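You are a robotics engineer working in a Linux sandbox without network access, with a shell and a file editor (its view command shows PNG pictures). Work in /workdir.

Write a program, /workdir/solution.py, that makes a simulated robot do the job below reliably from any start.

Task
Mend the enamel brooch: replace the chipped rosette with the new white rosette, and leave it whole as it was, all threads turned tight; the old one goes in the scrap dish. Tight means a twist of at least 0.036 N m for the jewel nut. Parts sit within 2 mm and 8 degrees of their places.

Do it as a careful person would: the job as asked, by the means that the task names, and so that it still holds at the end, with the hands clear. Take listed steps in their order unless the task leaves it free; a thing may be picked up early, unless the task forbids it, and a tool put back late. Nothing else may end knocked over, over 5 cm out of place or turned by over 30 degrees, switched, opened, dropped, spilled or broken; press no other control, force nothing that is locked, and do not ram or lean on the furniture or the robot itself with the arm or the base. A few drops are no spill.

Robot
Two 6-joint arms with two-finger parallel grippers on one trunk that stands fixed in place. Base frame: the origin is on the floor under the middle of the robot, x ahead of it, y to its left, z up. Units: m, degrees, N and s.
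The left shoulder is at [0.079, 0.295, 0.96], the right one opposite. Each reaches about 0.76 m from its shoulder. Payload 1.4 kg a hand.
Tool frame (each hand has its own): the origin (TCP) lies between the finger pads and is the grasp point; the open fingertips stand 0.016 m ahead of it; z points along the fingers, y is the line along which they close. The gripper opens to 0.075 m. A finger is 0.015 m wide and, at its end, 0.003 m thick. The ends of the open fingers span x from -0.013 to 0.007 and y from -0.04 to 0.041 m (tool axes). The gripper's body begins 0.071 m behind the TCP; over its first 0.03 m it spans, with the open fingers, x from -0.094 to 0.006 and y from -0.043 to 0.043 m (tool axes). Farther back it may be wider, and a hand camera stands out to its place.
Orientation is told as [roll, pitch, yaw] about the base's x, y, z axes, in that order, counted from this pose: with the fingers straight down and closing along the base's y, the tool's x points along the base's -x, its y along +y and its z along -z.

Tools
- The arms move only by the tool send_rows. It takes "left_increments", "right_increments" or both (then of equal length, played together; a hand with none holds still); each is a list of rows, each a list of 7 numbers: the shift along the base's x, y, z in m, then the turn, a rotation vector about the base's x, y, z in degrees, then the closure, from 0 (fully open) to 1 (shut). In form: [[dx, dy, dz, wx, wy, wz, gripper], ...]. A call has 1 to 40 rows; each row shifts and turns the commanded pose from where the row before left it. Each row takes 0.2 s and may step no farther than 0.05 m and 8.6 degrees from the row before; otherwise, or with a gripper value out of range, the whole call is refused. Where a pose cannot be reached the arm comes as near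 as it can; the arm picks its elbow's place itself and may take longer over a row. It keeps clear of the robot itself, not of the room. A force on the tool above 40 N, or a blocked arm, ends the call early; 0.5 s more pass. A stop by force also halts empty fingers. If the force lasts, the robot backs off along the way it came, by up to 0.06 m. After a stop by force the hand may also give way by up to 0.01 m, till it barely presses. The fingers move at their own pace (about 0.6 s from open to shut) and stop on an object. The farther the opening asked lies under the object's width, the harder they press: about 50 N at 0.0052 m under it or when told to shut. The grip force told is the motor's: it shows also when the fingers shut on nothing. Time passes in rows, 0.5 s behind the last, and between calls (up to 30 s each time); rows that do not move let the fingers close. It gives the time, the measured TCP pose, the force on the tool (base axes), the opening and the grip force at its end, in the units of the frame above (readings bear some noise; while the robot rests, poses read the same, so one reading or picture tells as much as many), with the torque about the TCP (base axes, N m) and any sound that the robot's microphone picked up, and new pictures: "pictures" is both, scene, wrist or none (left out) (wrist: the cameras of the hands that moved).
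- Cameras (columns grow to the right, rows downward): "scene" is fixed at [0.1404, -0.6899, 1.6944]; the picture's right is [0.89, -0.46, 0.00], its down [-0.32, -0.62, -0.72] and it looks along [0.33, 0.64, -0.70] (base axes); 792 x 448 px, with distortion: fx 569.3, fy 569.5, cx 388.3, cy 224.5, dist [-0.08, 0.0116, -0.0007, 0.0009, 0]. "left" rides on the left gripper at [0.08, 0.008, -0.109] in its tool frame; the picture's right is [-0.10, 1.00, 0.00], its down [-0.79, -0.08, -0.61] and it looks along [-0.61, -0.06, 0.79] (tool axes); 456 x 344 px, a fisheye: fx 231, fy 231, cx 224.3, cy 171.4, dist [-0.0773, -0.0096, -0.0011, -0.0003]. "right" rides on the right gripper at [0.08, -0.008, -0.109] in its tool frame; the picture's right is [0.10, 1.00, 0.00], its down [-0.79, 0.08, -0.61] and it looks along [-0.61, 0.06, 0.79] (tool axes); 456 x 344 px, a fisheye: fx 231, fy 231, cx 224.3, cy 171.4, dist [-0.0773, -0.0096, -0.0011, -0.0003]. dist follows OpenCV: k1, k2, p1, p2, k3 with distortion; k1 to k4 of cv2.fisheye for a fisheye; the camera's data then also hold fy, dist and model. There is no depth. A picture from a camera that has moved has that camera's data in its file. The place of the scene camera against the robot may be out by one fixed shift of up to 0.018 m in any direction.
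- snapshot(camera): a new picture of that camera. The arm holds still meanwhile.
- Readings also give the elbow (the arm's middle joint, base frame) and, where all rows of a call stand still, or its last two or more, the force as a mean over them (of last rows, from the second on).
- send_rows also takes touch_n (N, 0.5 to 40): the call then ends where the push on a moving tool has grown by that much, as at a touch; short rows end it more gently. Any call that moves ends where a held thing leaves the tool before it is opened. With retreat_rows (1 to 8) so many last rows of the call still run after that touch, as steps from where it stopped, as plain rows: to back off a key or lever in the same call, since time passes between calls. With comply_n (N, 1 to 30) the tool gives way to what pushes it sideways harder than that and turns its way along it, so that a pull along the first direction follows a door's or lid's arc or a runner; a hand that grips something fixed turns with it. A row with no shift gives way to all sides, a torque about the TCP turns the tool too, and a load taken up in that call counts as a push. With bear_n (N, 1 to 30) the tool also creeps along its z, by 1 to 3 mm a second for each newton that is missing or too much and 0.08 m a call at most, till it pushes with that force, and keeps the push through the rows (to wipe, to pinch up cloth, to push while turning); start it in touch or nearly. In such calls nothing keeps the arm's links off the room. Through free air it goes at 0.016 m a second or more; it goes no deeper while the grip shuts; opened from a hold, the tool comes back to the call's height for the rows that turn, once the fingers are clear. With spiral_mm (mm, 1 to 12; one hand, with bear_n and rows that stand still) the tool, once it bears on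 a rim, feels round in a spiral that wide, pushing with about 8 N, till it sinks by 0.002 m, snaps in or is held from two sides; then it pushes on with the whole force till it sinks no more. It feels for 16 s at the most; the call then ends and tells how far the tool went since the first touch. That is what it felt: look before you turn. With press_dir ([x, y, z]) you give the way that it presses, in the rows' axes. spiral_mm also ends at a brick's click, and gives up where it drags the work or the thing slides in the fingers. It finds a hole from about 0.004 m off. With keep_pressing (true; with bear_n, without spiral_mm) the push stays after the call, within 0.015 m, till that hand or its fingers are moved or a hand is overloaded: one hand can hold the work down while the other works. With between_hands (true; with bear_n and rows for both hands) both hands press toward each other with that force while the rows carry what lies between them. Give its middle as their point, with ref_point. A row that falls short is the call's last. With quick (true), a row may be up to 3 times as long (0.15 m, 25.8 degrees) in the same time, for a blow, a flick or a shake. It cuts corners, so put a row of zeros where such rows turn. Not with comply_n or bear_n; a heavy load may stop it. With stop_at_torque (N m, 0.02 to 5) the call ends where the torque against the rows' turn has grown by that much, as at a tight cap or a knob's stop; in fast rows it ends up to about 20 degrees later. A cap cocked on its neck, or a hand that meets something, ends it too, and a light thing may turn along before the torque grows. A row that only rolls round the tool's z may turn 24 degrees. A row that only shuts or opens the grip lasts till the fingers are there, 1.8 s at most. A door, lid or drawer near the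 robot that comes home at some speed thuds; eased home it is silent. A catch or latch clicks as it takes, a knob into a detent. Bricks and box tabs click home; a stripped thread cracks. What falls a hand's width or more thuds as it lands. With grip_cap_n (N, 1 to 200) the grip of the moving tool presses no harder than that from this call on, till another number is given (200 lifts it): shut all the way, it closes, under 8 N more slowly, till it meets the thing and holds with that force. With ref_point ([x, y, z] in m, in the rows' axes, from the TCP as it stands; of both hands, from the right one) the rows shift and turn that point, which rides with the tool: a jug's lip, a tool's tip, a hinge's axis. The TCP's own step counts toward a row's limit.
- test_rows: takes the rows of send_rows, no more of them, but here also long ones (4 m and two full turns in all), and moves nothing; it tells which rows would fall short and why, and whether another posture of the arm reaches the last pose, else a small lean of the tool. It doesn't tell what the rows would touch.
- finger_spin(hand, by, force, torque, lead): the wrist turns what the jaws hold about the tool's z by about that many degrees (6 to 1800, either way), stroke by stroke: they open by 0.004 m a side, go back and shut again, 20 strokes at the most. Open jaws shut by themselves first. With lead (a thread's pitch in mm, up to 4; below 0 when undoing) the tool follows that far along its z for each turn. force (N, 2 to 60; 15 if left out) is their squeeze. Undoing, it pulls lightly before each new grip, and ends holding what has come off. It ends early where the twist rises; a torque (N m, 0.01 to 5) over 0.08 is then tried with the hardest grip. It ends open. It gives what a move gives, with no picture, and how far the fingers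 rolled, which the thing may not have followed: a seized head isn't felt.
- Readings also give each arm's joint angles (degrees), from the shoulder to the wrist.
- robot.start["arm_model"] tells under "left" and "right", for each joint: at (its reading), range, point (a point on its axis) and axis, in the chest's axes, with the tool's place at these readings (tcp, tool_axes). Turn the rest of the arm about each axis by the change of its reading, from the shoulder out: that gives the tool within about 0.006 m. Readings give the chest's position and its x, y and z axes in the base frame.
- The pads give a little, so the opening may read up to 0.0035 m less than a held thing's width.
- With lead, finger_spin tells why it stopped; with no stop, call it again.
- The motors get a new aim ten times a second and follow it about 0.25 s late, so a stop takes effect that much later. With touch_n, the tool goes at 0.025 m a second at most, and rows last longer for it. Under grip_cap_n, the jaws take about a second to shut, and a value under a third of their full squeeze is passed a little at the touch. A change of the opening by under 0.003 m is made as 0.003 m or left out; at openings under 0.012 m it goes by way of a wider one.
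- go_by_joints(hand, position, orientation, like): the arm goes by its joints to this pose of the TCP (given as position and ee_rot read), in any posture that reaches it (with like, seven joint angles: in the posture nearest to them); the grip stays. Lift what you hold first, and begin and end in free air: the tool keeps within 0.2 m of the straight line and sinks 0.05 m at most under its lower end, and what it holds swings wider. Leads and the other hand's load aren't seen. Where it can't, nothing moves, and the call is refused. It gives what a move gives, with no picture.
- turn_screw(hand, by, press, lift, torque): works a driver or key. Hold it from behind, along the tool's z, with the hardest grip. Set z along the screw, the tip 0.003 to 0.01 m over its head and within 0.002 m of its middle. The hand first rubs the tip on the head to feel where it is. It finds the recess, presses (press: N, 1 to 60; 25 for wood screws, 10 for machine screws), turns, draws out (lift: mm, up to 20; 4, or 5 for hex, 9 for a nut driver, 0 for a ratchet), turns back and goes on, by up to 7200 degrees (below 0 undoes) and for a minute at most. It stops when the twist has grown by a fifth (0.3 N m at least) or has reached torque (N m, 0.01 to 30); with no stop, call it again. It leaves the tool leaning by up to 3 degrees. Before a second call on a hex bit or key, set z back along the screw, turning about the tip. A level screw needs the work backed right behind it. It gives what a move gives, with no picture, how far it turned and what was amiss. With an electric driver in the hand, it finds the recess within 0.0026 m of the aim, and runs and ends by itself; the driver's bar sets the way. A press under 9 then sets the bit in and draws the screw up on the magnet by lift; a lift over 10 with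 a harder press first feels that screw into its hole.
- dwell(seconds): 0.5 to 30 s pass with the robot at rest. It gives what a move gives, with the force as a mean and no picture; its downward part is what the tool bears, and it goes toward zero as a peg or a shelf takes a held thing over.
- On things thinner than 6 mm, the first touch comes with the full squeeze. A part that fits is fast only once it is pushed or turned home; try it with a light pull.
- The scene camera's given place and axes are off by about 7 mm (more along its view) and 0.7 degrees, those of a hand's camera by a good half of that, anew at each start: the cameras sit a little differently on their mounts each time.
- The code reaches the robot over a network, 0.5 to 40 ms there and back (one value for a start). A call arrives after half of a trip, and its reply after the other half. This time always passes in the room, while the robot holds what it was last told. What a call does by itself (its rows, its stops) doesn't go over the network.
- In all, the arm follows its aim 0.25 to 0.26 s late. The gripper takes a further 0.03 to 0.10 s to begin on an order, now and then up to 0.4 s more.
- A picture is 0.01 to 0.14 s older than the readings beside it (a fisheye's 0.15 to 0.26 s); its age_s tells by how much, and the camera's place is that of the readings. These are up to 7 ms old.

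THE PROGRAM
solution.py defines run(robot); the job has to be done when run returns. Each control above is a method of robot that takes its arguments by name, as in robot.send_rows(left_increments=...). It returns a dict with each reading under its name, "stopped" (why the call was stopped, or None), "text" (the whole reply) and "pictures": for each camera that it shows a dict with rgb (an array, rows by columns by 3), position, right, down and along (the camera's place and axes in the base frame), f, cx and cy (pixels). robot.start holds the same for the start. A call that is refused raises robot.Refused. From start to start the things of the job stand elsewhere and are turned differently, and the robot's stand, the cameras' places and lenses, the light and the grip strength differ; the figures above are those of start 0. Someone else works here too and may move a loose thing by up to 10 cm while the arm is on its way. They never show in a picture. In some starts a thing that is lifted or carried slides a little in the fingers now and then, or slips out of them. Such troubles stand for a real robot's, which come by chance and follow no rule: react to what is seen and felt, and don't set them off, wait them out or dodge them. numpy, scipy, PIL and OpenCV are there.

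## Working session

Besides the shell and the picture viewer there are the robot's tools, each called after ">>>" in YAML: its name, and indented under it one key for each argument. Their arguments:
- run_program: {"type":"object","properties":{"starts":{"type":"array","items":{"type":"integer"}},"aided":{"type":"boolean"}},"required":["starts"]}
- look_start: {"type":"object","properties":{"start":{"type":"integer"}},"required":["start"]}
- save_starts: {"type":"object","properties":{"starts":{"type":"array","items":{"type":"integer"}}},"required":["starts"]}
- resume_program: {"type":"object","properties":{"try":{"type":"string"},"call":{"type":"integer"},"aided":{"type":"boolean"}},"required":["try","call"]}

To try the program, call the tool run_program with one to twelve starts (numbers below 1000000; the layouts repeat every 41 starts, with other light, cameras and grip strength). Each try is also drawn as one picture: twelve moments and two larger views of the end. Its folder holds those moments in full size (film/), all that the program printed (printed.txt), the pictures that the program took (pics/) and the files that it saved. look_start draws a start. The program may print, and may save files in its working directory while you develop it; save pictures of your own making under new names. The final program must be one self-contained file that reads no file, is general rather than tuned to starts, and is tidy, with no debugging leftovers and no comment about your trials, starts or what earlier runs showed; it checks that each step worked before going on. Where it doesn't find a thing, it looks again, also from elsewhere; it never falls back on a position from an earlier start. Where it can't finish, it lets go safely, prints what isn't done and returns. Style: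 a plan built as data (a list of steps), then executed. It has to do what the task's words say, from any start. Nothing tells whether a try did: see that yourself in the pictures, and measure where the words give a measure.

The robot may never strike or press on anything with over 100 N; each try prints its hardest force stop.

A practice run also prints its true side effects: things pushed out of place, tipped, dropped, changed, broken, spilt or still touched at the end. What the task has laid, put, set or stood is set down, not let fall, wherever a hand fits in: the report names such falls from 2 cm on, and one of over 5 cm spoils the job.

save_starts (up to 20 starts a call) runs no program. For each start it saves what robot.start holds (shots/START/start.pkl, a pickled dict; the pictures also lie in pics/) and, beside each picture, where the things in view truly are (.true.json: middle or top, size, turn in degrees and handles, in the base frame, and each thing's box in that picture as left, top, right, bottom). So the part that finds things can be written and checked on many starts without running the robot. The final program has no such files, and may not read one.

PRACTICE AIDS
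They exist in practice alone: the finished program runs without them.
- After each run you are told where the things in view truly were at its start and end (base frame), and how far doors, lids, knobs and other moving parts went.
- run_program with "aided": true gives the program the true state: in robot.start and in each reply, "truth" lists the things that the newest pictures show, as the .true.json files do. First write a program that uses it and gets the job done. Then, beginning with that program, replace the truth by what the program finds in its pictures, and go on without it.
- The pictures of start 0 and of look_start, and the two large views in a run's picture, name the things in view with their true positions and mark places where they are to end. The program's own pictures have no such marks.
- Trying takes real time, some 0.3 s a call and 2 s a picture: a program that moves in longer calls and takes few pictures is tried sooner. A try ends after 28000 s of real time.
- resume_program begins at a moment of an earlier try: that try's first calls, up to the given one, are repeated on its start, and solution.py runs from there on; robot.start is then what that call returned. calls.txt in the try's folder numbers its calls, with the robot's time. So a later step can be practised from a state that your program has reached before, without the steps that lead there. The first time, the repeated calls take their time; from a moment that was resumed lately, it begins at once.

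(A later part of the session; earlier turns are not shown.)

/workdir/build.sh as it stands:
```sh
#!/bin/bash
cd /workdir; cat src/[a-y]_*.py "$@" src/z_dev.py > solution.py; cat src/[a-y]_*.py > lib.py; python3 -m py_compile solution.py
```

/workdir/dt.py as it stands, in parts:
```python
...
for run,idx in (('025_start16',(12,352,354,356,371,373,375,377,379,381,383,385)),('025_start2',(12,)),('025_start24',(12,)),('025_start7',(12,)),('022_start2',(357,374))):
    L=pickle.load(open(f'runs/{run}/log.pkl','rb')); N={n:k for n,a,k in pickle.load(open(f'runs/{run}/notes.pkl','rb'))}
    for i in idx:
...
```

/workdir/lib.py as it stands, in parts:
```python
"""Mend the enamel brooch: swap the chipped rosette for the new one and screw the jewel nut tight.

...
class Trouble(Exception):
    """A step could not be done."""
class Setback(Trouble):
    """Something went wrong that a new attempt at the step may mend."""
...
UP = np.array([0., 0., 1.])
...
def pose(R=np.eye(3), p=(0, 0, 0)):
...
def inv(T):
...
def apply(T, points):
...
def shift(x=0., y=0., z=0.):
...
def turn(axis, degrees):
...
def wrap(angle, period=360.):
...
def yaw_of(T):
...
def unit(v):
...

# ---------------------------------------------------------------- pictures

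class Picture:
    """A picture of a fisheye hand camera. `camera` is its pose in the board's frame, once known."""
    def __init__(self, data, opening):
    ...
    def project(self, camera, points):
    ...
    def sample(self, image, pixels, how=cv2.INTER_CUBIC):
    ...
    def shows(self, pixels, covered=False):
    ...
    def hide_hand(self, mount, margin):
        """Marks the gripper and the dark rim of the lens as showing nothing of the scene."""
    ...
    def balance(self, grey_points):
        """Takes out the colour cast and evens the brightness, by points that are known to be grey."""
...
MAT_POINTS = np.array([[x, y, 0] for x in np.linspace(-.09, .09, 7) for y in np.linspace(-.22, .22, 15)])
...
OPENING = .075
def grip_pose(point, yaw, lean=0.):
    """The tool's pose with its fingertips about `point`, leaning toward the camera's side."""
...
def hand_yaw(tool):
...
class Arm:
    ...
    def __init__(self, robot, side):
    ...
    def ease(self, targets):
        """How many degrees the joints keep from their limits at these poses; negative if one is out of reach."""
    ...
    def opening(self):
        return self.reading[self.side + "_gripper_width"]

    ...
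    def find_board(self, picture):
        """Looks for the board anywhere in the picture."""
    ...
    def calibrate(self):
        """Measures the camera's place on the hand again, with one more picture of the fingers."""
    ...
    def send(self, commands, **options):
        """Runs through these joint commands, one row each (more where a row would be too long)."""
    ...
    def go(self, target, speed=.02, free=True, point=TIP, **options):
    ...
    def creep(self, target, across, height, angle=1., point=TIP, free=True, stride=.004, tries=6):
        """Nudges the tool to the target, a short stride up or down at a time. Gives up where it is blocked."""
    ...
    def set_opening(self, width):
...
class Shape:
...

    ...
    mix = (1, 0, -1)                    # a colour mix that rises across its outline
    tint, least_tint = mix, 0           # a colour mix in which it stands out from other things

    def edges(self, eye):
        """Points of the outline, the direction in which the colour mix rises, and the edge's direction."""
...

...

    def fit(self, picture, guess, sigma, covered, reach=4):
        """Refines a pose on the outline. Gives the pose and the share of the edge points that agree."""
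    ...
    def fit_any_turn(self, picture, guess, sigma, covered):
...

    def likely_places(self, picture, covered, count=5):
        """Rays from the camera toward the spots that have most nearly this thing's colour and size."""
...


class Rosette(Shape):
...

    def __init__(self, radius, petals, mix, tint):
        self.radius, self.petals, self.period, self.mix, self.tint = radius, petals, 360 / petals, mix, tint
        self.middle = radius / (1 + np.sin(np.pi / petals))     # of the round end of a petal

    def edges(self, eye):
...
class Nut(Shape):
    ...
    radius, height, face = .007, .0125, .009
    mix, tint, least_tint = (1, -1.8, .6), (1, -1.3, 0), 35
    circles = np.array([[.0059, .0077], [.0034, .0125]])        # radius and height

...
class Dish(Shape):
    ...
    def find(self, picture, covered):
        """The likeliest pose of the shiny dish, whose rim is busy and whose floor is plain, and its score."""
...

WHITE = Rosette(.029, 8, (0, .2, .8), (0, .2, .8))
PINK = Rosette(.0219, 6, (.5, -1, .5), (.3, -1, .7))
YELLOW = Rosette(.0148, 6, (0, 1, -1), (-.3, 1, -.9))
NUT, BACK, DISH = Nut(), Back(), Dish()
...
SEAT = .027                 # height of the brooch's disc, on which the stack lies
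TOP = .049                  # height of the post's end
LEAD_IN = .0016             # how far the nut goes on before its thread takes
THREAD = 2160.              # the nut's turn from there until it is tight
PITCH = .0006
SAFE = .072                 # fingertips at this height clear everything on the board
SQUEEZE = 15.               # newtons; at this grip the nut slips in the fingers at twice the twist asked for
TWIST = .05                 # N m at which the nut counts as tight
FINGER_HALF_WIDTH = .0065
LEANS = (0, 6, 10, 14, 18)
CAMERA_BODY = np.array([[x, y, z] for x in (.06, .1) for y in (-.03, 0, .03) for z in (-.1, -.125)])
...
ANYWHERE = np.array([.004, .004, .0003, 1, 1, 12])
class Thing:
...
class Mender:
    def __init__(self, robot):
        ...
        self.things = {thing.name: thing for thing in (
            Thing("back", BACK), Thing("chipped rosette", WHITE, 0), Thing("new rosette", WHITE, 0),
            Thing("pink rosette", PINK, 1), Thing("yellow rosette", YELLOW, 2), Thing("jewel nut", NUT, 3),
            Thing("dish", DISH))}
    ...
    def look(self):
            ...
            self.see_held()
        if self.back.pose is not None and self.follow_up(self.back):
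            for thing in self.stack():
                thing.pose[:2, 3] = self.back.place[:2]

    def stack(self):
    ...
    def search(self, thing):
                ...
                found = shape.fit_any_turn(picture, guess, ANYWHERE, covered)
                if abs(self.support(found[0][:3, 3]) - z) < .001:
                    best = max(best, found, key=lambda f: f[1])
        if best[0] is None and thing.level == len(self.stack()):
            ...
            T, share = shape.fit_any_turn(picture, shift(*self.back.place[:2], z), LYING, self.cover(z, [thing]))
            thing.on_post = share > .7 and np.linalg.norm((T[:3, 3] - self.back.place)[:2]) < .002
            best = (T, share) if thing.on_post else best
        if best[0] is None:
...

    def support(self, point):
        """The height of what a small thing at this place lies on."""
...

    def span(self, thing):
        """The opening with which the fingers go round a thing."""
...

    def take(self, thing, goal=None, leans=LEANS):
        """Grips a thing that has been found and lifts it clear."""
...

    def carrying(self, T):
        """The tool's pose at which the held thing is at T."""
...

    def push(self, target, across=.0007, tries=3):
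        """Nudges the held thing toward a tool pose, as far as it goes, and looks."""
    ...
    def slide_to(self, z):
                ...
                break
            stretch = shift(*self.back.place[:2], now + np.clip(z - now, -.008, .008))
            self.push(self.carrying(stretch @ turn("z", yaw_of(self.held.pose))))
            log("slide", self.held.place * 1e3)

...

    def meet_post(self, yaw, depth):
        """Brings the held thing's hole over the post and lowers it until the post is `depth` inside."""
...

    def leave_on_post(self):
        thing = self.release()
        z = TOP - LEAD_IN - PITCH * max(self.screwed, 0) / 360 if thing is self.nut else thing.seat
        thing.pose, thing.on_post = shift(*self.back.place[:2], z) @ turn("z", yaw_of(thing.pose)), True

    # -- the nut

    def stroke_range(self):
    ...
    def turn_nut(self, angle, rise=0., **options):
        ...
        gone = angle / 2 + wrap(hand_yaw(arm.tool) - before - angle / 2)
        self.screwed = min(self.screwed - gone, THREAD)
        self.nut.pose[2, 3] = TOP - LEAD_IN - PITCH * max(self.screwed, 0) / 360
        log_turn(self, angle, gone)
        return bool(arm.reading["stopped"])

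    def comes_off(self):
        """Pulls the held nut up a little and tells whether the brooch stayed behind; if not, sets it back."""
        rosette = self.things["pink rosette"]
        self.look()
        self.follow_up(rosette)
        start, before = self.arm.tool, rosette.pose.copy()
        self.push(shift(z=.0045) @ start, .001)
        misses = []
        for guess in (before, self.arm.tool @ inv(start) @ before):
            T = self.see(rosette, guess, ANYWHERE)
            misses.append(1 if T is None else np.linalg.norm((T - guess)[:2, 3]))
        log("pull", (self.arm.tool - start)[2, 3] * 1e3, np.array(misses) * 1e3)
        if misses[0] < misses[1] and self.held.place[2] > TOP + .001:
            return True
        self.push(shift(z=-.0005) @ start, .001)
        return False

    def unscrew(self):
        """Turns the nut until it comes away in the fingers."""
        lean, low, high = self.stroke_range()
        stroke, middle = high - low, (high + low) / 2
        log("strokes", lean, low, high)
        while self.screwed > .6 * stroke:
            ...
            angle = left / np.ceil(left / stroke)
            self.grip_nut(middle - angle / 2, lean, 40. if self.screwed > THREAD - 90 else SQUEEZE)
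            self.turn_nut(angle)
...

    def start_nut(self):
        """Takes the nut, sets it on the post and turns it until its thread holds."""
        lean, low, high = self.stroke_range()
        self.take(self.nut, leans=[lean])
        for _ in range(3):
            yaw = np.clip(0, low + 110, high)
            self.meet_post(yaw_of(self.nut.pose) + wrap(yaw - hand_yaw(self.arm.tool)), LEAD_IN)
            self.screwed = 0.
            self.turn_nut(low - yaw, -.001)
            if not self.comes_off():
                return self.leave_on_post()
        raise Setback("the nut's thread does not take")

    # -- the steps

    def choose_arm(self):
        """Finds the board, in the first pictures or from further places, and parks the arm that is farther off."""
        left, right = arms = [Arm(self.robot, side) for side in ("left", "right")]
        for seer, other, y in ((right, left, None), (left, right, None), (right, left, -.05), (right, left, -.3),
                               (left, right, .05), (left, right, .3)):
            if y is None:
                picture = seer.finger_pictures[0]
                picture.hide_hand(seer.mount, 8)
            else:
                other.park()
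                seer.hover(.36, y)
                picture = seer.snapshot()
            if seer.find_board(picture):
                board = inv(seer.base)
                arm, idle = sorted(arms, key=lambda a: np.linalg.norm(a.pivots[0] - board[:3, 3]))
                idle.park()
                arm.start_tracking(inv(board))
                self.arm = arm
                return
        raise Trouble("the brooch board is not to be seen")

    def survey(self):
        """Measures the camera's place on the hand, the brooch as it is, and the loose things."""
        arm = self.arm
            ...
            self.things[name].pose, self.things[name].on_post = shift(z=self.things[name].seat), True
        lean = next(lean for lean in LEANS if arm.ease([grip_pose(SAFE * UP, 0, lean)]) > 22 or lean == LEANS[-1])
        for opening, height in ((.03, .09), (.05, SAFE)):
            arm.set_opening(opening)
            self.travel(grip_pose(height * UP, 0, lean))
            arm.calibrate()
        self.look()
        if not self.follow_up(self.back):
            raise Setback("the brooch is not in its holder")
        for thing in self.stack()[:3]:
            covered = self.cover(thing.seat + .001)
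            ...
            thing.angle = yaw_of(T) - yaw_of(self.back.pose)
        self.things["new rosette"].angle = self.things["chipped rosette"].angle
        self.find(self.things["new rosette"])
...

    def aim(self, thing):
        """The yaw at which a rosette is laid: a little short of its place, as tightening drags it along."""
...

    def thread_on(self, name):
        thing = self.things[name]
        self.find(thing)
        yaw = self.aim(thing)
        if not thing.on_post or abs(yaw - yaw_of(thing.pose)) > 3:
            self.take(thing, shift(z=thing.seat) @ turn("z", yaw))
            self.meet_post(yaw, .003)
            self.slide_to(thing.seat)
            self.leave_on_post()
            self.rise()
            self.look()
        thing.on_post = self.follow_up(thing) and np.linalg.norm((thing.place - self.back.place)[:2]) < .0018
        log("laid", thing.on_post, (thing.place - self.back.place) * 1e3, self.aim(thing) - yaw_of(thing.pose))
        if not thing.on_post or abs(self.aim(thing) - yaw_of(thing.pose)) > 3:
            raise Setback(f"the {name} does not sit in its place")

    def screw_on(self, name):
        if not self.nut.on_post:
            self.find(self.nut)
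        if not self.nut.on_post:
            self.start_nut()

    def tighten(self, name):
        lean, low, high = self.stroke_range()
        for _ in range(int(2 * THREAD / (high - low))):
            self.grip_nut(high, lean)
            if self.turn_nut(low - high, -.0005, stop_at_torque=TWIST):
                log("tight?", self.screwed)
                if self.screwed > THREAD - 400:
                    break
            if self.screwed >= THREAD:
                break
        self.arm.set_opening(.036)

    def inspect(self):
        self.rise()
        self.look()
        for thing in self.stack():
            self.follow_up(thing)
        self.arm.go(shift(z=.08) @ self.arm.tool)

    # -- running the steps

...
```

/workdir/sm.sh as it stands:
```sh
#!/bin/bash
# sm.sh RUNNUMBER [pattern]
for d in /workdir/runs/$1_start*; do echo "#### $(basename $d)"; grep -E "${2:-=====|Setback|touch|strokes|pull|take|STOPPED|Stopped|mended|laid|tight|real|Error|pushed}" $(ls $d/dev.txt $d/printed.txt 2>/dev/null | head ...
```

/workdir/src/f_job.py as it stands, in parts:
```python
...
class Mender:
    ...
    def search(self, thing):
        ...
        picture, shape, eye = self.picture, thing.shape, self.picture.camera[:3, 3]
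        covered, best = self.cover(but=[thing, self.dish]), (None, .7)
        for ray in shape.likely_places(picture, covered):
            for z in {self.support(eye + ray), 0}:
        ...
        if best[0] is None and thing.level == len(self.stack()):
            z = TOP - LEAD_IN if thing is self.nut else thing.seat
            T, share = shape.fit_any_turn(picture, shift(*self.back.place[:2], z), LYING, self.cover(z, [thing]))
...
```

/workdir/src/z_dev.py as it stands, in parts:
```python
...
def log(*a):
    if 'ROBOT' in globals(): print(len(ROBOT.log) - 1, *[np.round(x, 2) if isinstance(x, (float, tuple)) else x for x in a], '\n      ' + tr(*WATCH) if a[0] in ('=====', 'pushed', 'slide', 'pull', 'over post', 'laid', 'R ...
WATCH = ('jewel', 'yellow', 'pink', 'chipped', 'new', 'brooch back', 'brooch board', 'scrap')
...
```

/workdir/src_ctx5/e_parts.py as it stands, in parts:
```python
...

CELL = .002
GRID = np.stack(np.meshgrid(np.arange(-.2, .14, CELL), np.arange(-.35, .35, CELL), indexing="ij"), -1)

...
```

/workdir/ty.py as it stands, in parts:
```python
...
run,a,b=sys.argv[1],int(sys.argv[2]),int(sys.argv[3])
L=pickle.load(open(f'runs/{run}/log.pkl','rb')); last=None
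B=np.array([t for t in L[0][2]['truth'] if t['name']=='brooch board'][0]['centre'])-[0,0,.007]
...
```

```bash
cd /workdir && python3 - <<'E'
s=open('src/f_job.py').read()
def rep(a,b,cnt=1):
    global s
    assert s.count(a)>=1,a
    if cnt==1: assert s.count(a)==1,(s.count(a),a)
    s=s.replace(a,b)
def between(a,b,new):
    global s
    i=s.index(a); j=s.index(b,i); s=s[:i]+new+s[j:]

rep('''FINGER_HALF_WIDTH = .0065
''','''PLAY = .0017                # how far the brooch may stand from the middle of its holder
AWRY = 3.5                  # how far a rosette may be turned from its place
FINGER_HALF_WIDTH = .0065
SEEK = [(0, 0), (0, 0), (.0011, 0), (-.0011, 0), (0, .0011), (0, -.0011)]      # aims for a hole over the post
''')
rep('''        if self.back.pose is not None and self.follow_up(self.back):
            for thing in self.stack():
                thing.pose[:2, 3] = self.back.place[:2]
''','''        if self.back.pose is not None:
            self.see_back()

    def see_back(self):
        """Updates the brooch's place, and tells whether it shows seated in its holder."""
        T = self.see(self.back, self.back.pose)
        if T is None or np.abs(T[:2, 3]).max() > PLAY:
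            return False
        self.back.stand(T, SEAT)
        for thing in self.stack():
            thing.pose[:2, 3] = self.back.place[:2]
        return True
''')
rep('''                if abs(self.support(found[0][:3, 3]) - z) < .001:
''','''                if abs(self.support(found[0][:3, 3]) - z) < .001 and shape.has_colour(picture, found[0]):
''')
rep('''            thing.on_post = share > .7 and np.linalg.norm((T[:3, 3] - self.back.place)[:2]) < .002
''','''            thing.on_post = share > .7 and self.is_centred(T) and shape.has_colour(picture, T)
''')
rep('''    def support(self, point):''','''    def is_centred(self, T, within=.002):
        return np.linalg.norm((T[:3, 3] - self.back.place)[:2]) < within

    def measure_stack(self):
        """Looks at the brooch from above, and notes where its parts lie and how they are turned."""
        self.travel(self.over_brooch(SAFE))
        self.look()
        if not self.see_back():
            raise Setback("the brooch is not to be seen in its holder")
        for thing in self.stack():
            covered = self.cover(thing.seat + .001)
            thing.stand(thing.pose, thing.place[2] if thing is self.nut else thing.seat)
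            T, share = thing.shape.fit_any_turn(self.picture, thing.pose, LYING * [.5, .5, 1, 1, 1, 2], covered)
            log_fit(self, thing, T, share)
            if share < .5:
                raise Setback(f"the {thing.name} is not to be seen on the brooch")
            thing.stand(T, thing.place[2])

    def awry(self, thing):
        """The turn that would bring a rosette back to the way it lay on the brooch."""
        return wrap(thing.angle + yaw_of(self.back.pose) - yaw_of(thing.pose), thing.shape.period)

    def support(self, point):''')
rep('''    def span(self, thing):''','''    def over_brooch(self, height):
        """The tool's pose with the fingertips at this height over the post, as upright as is easy."""
        targets = [grip_pose(height * UP, 0, lean) for lean in LEANS]
        return next((target for target in targets if self.arm.ease([target]) > 22), targets[-1])

    def span(self, thing):''')
between('''    def take(self, thing, goal=None''','''    def carrying(''','''    def grip(self, thing, goal=None, leans=LEANS):
        """Takes hold of a thing that has been found."""
        arm = self.arm
        yaw, lean = self.choose_grip(thing, goal, leans)
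        log("take", thing.name, yaw, lean)
        turned = yaw_of(thing.pose)

        def grip():
            return self.grip_at(thing.pose, yaw + (yaw_of(thing.pose) - turned) * (thing is not self.nut), lean)

        hover = shift(z=thing.shape.height + .008)
        self.rise()
        arm.set_opening(self.span(thing))
        self.travel(shift(z=.004) @ hover @ grip())
        self.align(lambda: hover @ grip(), .002, .003, thing)
        arm.creep(shift(z=.002) @ grip(), .001, .001)
        self.align(grip, .0008, .0006, thing)
        self.close_on(thing)
        self.hold(thing)

    def take(self, thing, goal=None, leans=LEANS):
        """Grips a thing and lifts it clear."""
        threaded = thing.on_post
        self.grip(thing, goal, leans)
        if threaded:
            self.slide_to(TOP + .004)
        self.rise()

''')
rep('''    def push(self, target''','''    def along_post(self, z, yaw=None, aside=(0, 0)):
        """The tool's pose at which the held thing is level on the post's axis, at this height."""
        yaw = yaw_of(self.held.pose) if yaw is None else yaw
        return self.carrying(shift(*(self.back.place[:2] + aside), z) @ turn("z", yaw))

    def push(self, target''')
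rep('''            stretch = shift(*self.back.place[:2], now + np.clip(z - now, -.008, .008))
            self.push(self.carrying(stretch @ turn("z", yaw_of(self.held.pose))))
''','''            self.push(self.along_post(now + np.clip(z - now, -.008, .008)))
''')
between('''    def meet_post(''','''    def leave_on_post(''','''    def offer(self, yaw, aside, above, depth):
        """Centres the held thing's hole a little above the post's end, and pushes it down by up to `depth`."""
        self.align(lambda: self.along_post(TOP + above, yaw, aside), .0005, .001)
        log("over post", aside)
        if self.has_slid():
            raise Setback(f"the {self.held.name} has slid in the fingers")
        self.push(self.along_post(TOP - depth, yaw, aside), .0006, 2)
        log("pushed", self.held.place * 1e3)

    def meet_post(self, yaw):
        """Gets the held rosette onto the end of the post."""
        self.travel(self.along_post(TOP + .02, yaw))
        for aside in SEEK:
            self.offer(yaw, aside, .002, .004)
            if self.is_centred(self.held.pose) and self.held.place[2] < TOP - .0018:
                return
            self.arm.creep(self.along_post(TOP + .002, yaw), .001, .001, point=self.in_hand[:3, 3], free=False)
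        raise Setback(f"the {self.held.name} does not go on the post")

    def turn_rosette(self, thing, angle):
        """Turns a rosette where it lies on the post; those above it go along."""
        yaw = yaw_of(thing.pose) + angle
        self.grip(thing, turn("z", angle) @ thing.pose)
        for _ in range(int(abs(angle) / 2) + 3):
            left = wrap(yaw - yaw_of(thing.pose))
            if abs(left) < 1:
                break
            self.push(self.along_post(thing.seat, yaw_of(thing.pose) + np.clip(left, -2.5, 2.5)), .0008)
        self.leave_on_post()

    def recover(self):
        """After a setback: empties the hand, lifts it clear and finds the board again."""
        self.arm.send([self.arm.command] * 3)
        with suppress(Setback):
            self.check_grip()
        thing = self.held
        if thing:
            thing.pose = self.arm.tool @ self.in_hand
            if thing is self.nut and self.is_centred(thing.pose, .003) and thing.place[2] < TOP + .006:
                caught = not self.comes_off()
            else:
                caught = self.is_centred(thing.pose) and thing.place[2] < TOP - .001
            if caught:
                self.leave_on_post()
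        else:
            self.arm.set_opening(min(self.arm.opening + .012 * (self.arm.closure == 1), OPENING))
        self.rise()
        self.find_board()
        if self.held:
            self.set_down(self.free_spot(thing, self.carrying))

''')
rep('''        z = TOP - LEAD_IN - PITCH * max(self.screwed, 0) / 360 if thing is self.nut else thing.seat
        thing.pose, thing.on_post = shift(*self.back.place[:2], z) @ turn("z", yaw_of(thing.pose)), True

    # -- the nut
''','''        z = self.nut_height() if thing is self.nut else thing.seat
        thing.pose, thing.on_post = shift(*self.back.place[:2], z) @ turn("z", yaw_of(thing.pose)), True

    # -- the nut

    def nut_height(self):
        return TOP - LEAD_IN - PITCH * np.clip(self.screwed, 0, THREAD) / 360
''')
rep('''        self.screwed = min(self.screwed - gone, THREAD)
        self.nut.pose[2, 3] = TOP - LEAD_IN - PITCH * max(self.screwed, 0) / 360
''','''        self.screwed -= gone
        self.nut.pose[2, 3] = self.nut_height()
''')
between('''    def comes_off(self):''','''    def unscrew(self):''','''    def comes_off(self):
        """Pulls the held nut up a little and tells whether the brooch stayed behind; if not, sets it back."""
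        rosette, foot = self.things["pink rosette"], self.nut_height()
        spin, face = turn("z", yaw_of(rosette.pose)), rosette.shape.face * UP
        for lift, doubt in ((.0045, .0008), (.0065, 0)):
            self.push(self.along_post(foot + lift), .001)
            guesses = shift(z=rosette.seat) @ spin, shift(*self.nut.place + (rosette.seat - foot) * UP) @ spin
            covered = self.cover(guesses[1][2, 3] + .001) | self.cover(rosette.seat + .001)
            fits = [rosette.shape.fit_any_turn(self.picture, guess, ANYWHERE, covered) for guess in guesses]
            (T, share), eye = max(fits, key=lambda found: found[1]), self.picture.camera[:3, 3]
            sight = unit(apply(T, face) - eye)
            staying, hanging = (np.linalg.norm(np.cross(sight, apply(guess, face) - eye)) for guess in guesses)
            log("pull", (self.nut.place[2] - foot) * 1e3, staying * 1e3, hanging * 1e3, share)
            if share < .5 or hanging < staying - doubt:
                break
        else:
            if self.nut.place[2] > TOP + .001:
                return True
        self.push(self.along_post(foot - .0005), .001)
        return False

''')
between('''    def start_nut(self):''','''    # -- the steps''','''    def start_nut(self):
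        """Takes the nut, sets it on the post and turns it until its thread holds."""
        lean, low, high = self.stroke_range()
        self.take(self.nut, leans=[lean])
        start = np.clip(0, low + 110, high)
        for aside in SEEK:
            yaw = yaw_of(self.nut.pose) + wrap(start - hand_yaw(self.arm.tool))
            self.travel(self.along_post(TOP + .02, yaw))
            self.screwed = 0.
            self.offer(yaw, aside, .0035, LEAD_IN + .001)
            self.turn_nut(low - start, -.001)
            if not self.comes_off():
                return self.leave_on_post()
        raise Setback("the nut's thread does not take")

    def run_down(self):
        """Turns the nut on until, gripped anew, it resists at once with the twist that counts as tight."""
        lean, low, high = self.stroke_range()
        resisted = False
        while self.screwed < 2 * THREAD:
            before = self.screwed
            feel = {"stop_at_torque": TWIST} if before > THREAD - 600 else {}
            self.grip_nut(high, lean, SQUEEZE * (1.7 if before > THREAD + 300 else 1))
            resists = self.turn_nut(low - high, -.0005, **feel)
            log("tight?", resists, self.screwed)
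            if resisted and resists and self.screwed - before < 45:
                self.screwed = THREAD
                return self.arm.set_opening(.036)
            resisted = resists
        raise Trouble("the nut does not get tight")

    def loosen(self):
        lean, low, high = self.stroke_range()
        self.grip_nut((low + high) / 2 - 40, lean, HARD_SQUEEZE)
        self.turn_nut(80)
        self.arm.set_opening(.036)

''')
rep('''40. if self.screwed''','''HARD_SQUEEZE if self.screwed''')
rep('''TWIST = .05 ''','''HARD_SQUEEZE = 40.          # for undoing the tight nut
TWIST = .05 ''')
between('''        lean = next(lean for lean in LEANS if arm.ease''','''        self.things["new rosette"].angle''','''        for opening, height in ((.03, .09), (.05, SAFE)):
            arm.set_opening(opening)
            self.travel(self.over_brooch(height))
            arm.calibrate()
        self.measure_stack()
        for thing in self.stack():
            thing.angle = yaw_of(thing.pose) - yaw_of(self.back.pose)
''')
between('''    def aim(self, thing):''','''    # -- running the steps''','''    def thread_on(self, name):
        """Lays a rosette on the post, a little short of its place, as the nut will drag it along."""
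        thing = self.things[name]
        self.find(thing)
        if not thing.on_post:
            yaw = yaw_of(thing.pose) + self.awry(thing) + 4 + thing.level
            self.take(thing, shift(z=thing.seat) @ turn("z", yaw))
            self.meet_post(yaw)
            self.slide_to(thing.seat)
            self.leave_on_post()
            self.rise()
            self.look()
        thing.on_post = self.follow_up(thing) and self.is_centred(thing.pose)
        log("laid", thing.on_post, (thing.place - self.back.place) * 1e3, self.awry(thing))
        if not thing.on_post:
            raise Setback(f"the {name} does not sit on the post")

    def screw_on(self, name):
        if not self.nut.on_post:
            self.find(self.nut)
        if not self.nut.on_post:
            self.start_nut()

    def tighten(self, name):
        """Turns the nut tight. Where that drags rosettes round, eases it off again and turns them back."""
        rosettes = self.stack()[:-1]
        for _ in range(5):
            self.run_down()
            self.measure_stack()
            log("awry", np.array([self.awry(thing) for thing in rosettes]))
            if all(abs(self.awry(thing)) < AWRY for thing in rosettes):
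                return
            self.loosen()
            self.measure_stack()
            log("awry loose", np.array([self.awry(thing) for thing in rosettes]))
            for thing in rosettes:
                if abs(self.awry(thing) + 1.5) > 1.7:
                    self.turn_rosette(thing, self.awry(thing) + 1.5)
                    self.measure_stack()
                    log("awry turned", np.array([self.awry(thing) for thing in rosettes]))
        self.run_down()

    def inspect(self):
        self.measure_stack()
        self.arm.go(shift(z=.06) @ self.arm.tool)
        for thing in self.stack():
            if not self.is_centred(thing.pose) or thing is not self.nut and abs(self.awry(thing)) > 2 * AWRY:
                raise Setback(f"the {thing.name} is not in its place")

''')
open('src/f_job.py','w').write(s)

s=open('src/e_parts.py').read()
rep('''    tint, least_tint = mix, 0           # a colour mix in which it stands out from other things
''','''    tint, least_tint = mix, 0           # a colour mix in which it stands out from other things
    colour = (1 / 3, 1 / 3, 1 / 3)      # its shares of red, green and blue
''')
rep('''    def likely_places(''','''    def has_colour(self, picture, T):
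        points = self.edges(apply(inv(T), picture.camera[:3, 3]))[0]
        points[:, :2] *= 1 - .0025 / self.radius
        rgb = np.median(picture.sample(picture.rgb, picture.project(picture.camera, apply(T, points))[None])[0], 0)
        return np.linalg.norm(rgb / (rgb.sum() + 1) - self.colour) < .12

    def likely_places(''')
rep('''    def __init__(self, radius, petals, mix, tint):
        self.radius, self.petals, self.period, self.mix, self.tint = radius, petals, 360 / petals, mix, tint
''','''    def __init__(self, radius, petals, mix, tint, colour):
        self.radius, self.petals, self.period = radius, petals, 360 / petals
        self.mix, self.tint, self.colour = mix, tint, colour
''')
rep('''    mix, tint, least_tint = (1, -1.8, .6), (1, -1.3, 0), 35
''','''    mix, tint, least_tint, colour = (1, -1.8, .6), (1, -1.3, 0), 35, (.58, .21, .21)
''')
rep('''(0, .2, .8), (0, .2, .8))''','''(0, .2, .8), (0, .2, .8), (.33, .33, .33))''')
rep('''(.3, -1, .7))''','''(.3, -1, .7), (.49, .21, .3))''')
rep('''(-.3, 1, -.9))''','''(-.3, 1, -.9), (.49, .4, .11))''')
open('src/e_parts.py','w').write(s)
E
./build.sh && cat > t8.py <<'E'
import sys,pickle,numpy as np,cv2
from lib import *
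np.set_printoptions(precision=3,suppress=True,linewidth=200)
S={'jewel nut':NUT,'pink rosette':PINK,'yellow rosette':YELLOW,'new rosette':WHITE}
for run in ['026_start2','026_start7','026_start15','026_start16','026_start24']:
    L=pickle.load(open(f'runs/{run}/log.pkl','rb')); N=[(n,k) for n,a,k in pickle.load(open(f'runs/{run}/notes.pkl','rb')) if a[0]=='look']
    C={}
    for n,k in N[40:150:2]:
        o=L[n][2]; side=[s for s in o['pictures'] if s!='scene'][0]; P=Picture(o['pictures'][side],o.get(side+'_gripper_width',.05)); P.camera=k['camera']; P.hide_hand(k['mount'],4); P.balance(MAT_POINTS)
        for name,sh in S.items():
            T=k['things'][name]
            if T is None or T[2,3]>.01: continue
            T,share=sh.fit(P,T,LYING,False)
            if share<.8: continue
            points = sh.edges(apply(inv(T), P.camera[:3, 3]))[0]
            points[:, :2] *= 1 - .0025 / sh.radius
            rgb = np.median(P.sample(P.rgb, P.project(P.camera, apply(T, points))[None])[0], 0)
            C.setdefault(name,[]).append(np.linalg.norm(rgb / (rgb.sum() + 1) - sh.colour))
    print(run,{k:(len(c),np.percentile(c,[50,90,100])) for k,c in C.items()})
E
python3 t8.py
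```

```text
026_start2 {'new rosette': (35, array([0.023, 0.027, 0.031])), 'jewel nut': (38, array([0.041, 0.089, 0.122])), 'yellow rosette': (39, array([0.029, 0.063, 0.068])), 'pink rosette': (20, array([0.02 , 0.049, 0.065]))}
026_start7 {'jewel nut': (40, array([0.035, 0.067, 0.119])), 'new rosette': (24, array([0.023, 0.029, 0.033])), 'yellow rosette': (32, array([0.033, 0.047, 0.063])), 'pink rosette': (8, array([0.04 , 0.062, 0.065]))}
026_start15 {'new rosette': (21, array([0.029, 0.036, 0.039])), 'jewel nut': (40, array([0.045, 0.11 , 0.152])), 'yellow rosette': (13, array([0.042, 0.066, 0.069])), 'pink rosette': (20, array([0.031, 0.039, 0.612]))}
026_start16 {'new rosette': (33, array([0.022, 0.026, 0.572])), 'jewel nut': (34, array([0.118, 0.153, 0.16 ])), 'yellow rosette': (24, array([0.024, 0.098, 0.167])), 'pink rosette': (19, array([0.077, 0.132, 0.163]))}
026_start24 {'new rosette': (31, array([0.021, 0.037, 0.572])), 'jewel nut': (27, array([0.047, 0.105, 0.119])), 'yellow rosette': (19, array([0.031, 0.067, 0.069])), 'pink rosette': (13, array([0.01 , 0.032, 0.048]))}
```

```bash
cd /workdir && python3 - <<'E'
s=open('src/e_parts.py').read()
i=s.index('    def has_colour('); j=s.index('    def likely_places(')
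s=s[:i]+'''    def has_colour(self, picture, T):
        """Whether what shows inside the outline is more like this thing than like wood or the mat."""
        points = self.edges(apply(inv(T), picture.camera[:3, 3]))[0]
        points[:, :2] *= 1 - .0025 / self.radius
        pixels = picture.project(picture.camera, apply(T, points))
        rgb = picture.sample(picture.rgb, pixels[None])[0][picture.shows(pixels)].sum(0)
        own, wood, grey = np.linalg.norm(rgb / (rgb.sum() + 1) - np.array([self.colour, WOOD, GREY]), axis=1)
        return own < wood and own < grey + .04

'''+s[j:]
s=s.replace("colour = (1 / 3, 1 / 3, 1 / 3)      # its shares of red, green and blue","colour = GREY")
s=s.replace("CELL = .002\n","GREY, WOOD = (.33, .33, .33), (.41, .34, .25)       # shares of red, green and blue\nCELL = .002\n")
s=s.replace("(0, .2, .8), (.33, .33, .33))","(0, .2, .8), GREY)")
open('src/e_parts.py','w').write(s)
s=open('t8.py').read()
i=s.index("            points = sh.edges"); j=s.index("    print(run")
s=s[:i]+"            C.setdefault(name,[]).append(sh.has_colour(P,T))\n    print(run,{k:(len(c),sum(c)) for k,c in C.items()})\n"
open('t8.py','w').write(s)
E
./build.sh; python3 t8.py; grep -n "def unscrew" -A24 src/f_job.py
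```

```text
026_start2 {'new rosette': (35, np.int64(35)), 'jewel nut': (38, np.int64(36)), 'yellow rosette': (39, np.int64(39)), 'pink rosette': (20, np.int64(20))}
026_start7 {'jewel nut': (40, np.int64(40)), 'new rosette': (24, np.int64(24)), 'yellow rosette': (32, np.int64(32)), 'pink rosette': (8, np.int64(8))}
026_start15 {'new rosette': (21, np.int64(21)), 'jewel nut': (40, np.int64(39)), 'yellow rosette': (13, np.int64(13)), 'pink rosette': (20, np.int64(20))}
026_start16 {'new rosette': (33, np.int64(33)), 'jewel nut': (34, np.int64(34)), 'yellow rosette': (24, np.int64(23)), 'pink rosette': (19, np.int64(18))}
026_start24 {'new rosette': (31, np.int64(31)), 'jewel nut': (27, np.int64(27)), 'yellow rosette': (19, np.int64(19)), 'pink rosette': (13, np.int64(13))}
583:    def unscrew(self):
584-        """Turns the nut until it comes away in the fingers."""
585-        lean, low, high = self.stroke_range()
586-        stroke, middle = high - low, (high + low) / 2
587-        log("strokes", lean, low, high)
588-        while self.screwed > .6 * stroke:
589-            left = self.screwed - stroke / 2
590-            angle = left / np.ceil(left / stroke)
591-            self.grip_nut(middle - angle / 2, lean, HARD_SQUEEZE if self.screwed > THREAD - 90 else SQUEEZE)
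592-            self.turn_nut(angle)
593-        for _ in range(12):
594-            inward = stroke / 3 * (self.screwed <= 0)       # a nut that was pressed back has to take anew
595-            self.grip_nut(low + inward, lean)
596-            self.hold(self.nut)
597-            if inward:
598-                self.turn_nut(-inward)
599-            self.turn_nut(stroke, .0005)
600-            if self.comes_off():
601-                self.screwed = 0.
602-                return self.rise()
603-            self.leave_on_post()
604-        raise Trouble("the nut does not come off")
605-
606-    def start_nut(self):
607-        """Takes the nut, sets it on the post and turns it until its thread holds."""
```

```bash
cd /workdir && python3 - <<'E'
s=open('src/f_job.py').read()
def rep(a,b):
    global s
    assert s.count(a)==1,(s.count(a),a)
    s=s.replace(a,b)
rep("covered = self.cover(guesses[1][2, 3] + .001) | self.cover(rosette.seat + .001)","covered = self.cover(rosette.seat + .001)")
rep('''        covered, best = self.cover(but=[thing, self.dish]), (None, .7)
''','''        covered, best, thing.on_post = self.cover(but=[thing, self.dish]), (None, .7), False
''')
rep("z = TOP - LEAD_IN if thing is self.nut else thing.seat","z = self.nut_height() if thing is self.nut else thing.seat")
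rep('''        if not self.nut.on_post:
            self.find(self.nut)
        if not self.nut.on_post:
            self.start_nut()
''','''        self.find(self.nut)
        if not self.nut.on_post:
            self.start_nut()
''')
rep('''        rosettes = self.stack()[:-1]
''','''        self.screw_on(name)
        rosettes = self.stack()[:-1]
''')
open('src/f_job.py','w').write(s)
s=open('src/z_dev.py').read()
s=s.replace("'RECOVER', 'tight?')","'RECOVER', 'tight?', 'awry', 'awry loose', 'awry turned')")
open('src/z_dev.py','w').write(s)
E
sed -i 's/laid|tight|/laid|tight|awry|/' sm.sh; ./build.sh
```

```text
(no output)
```

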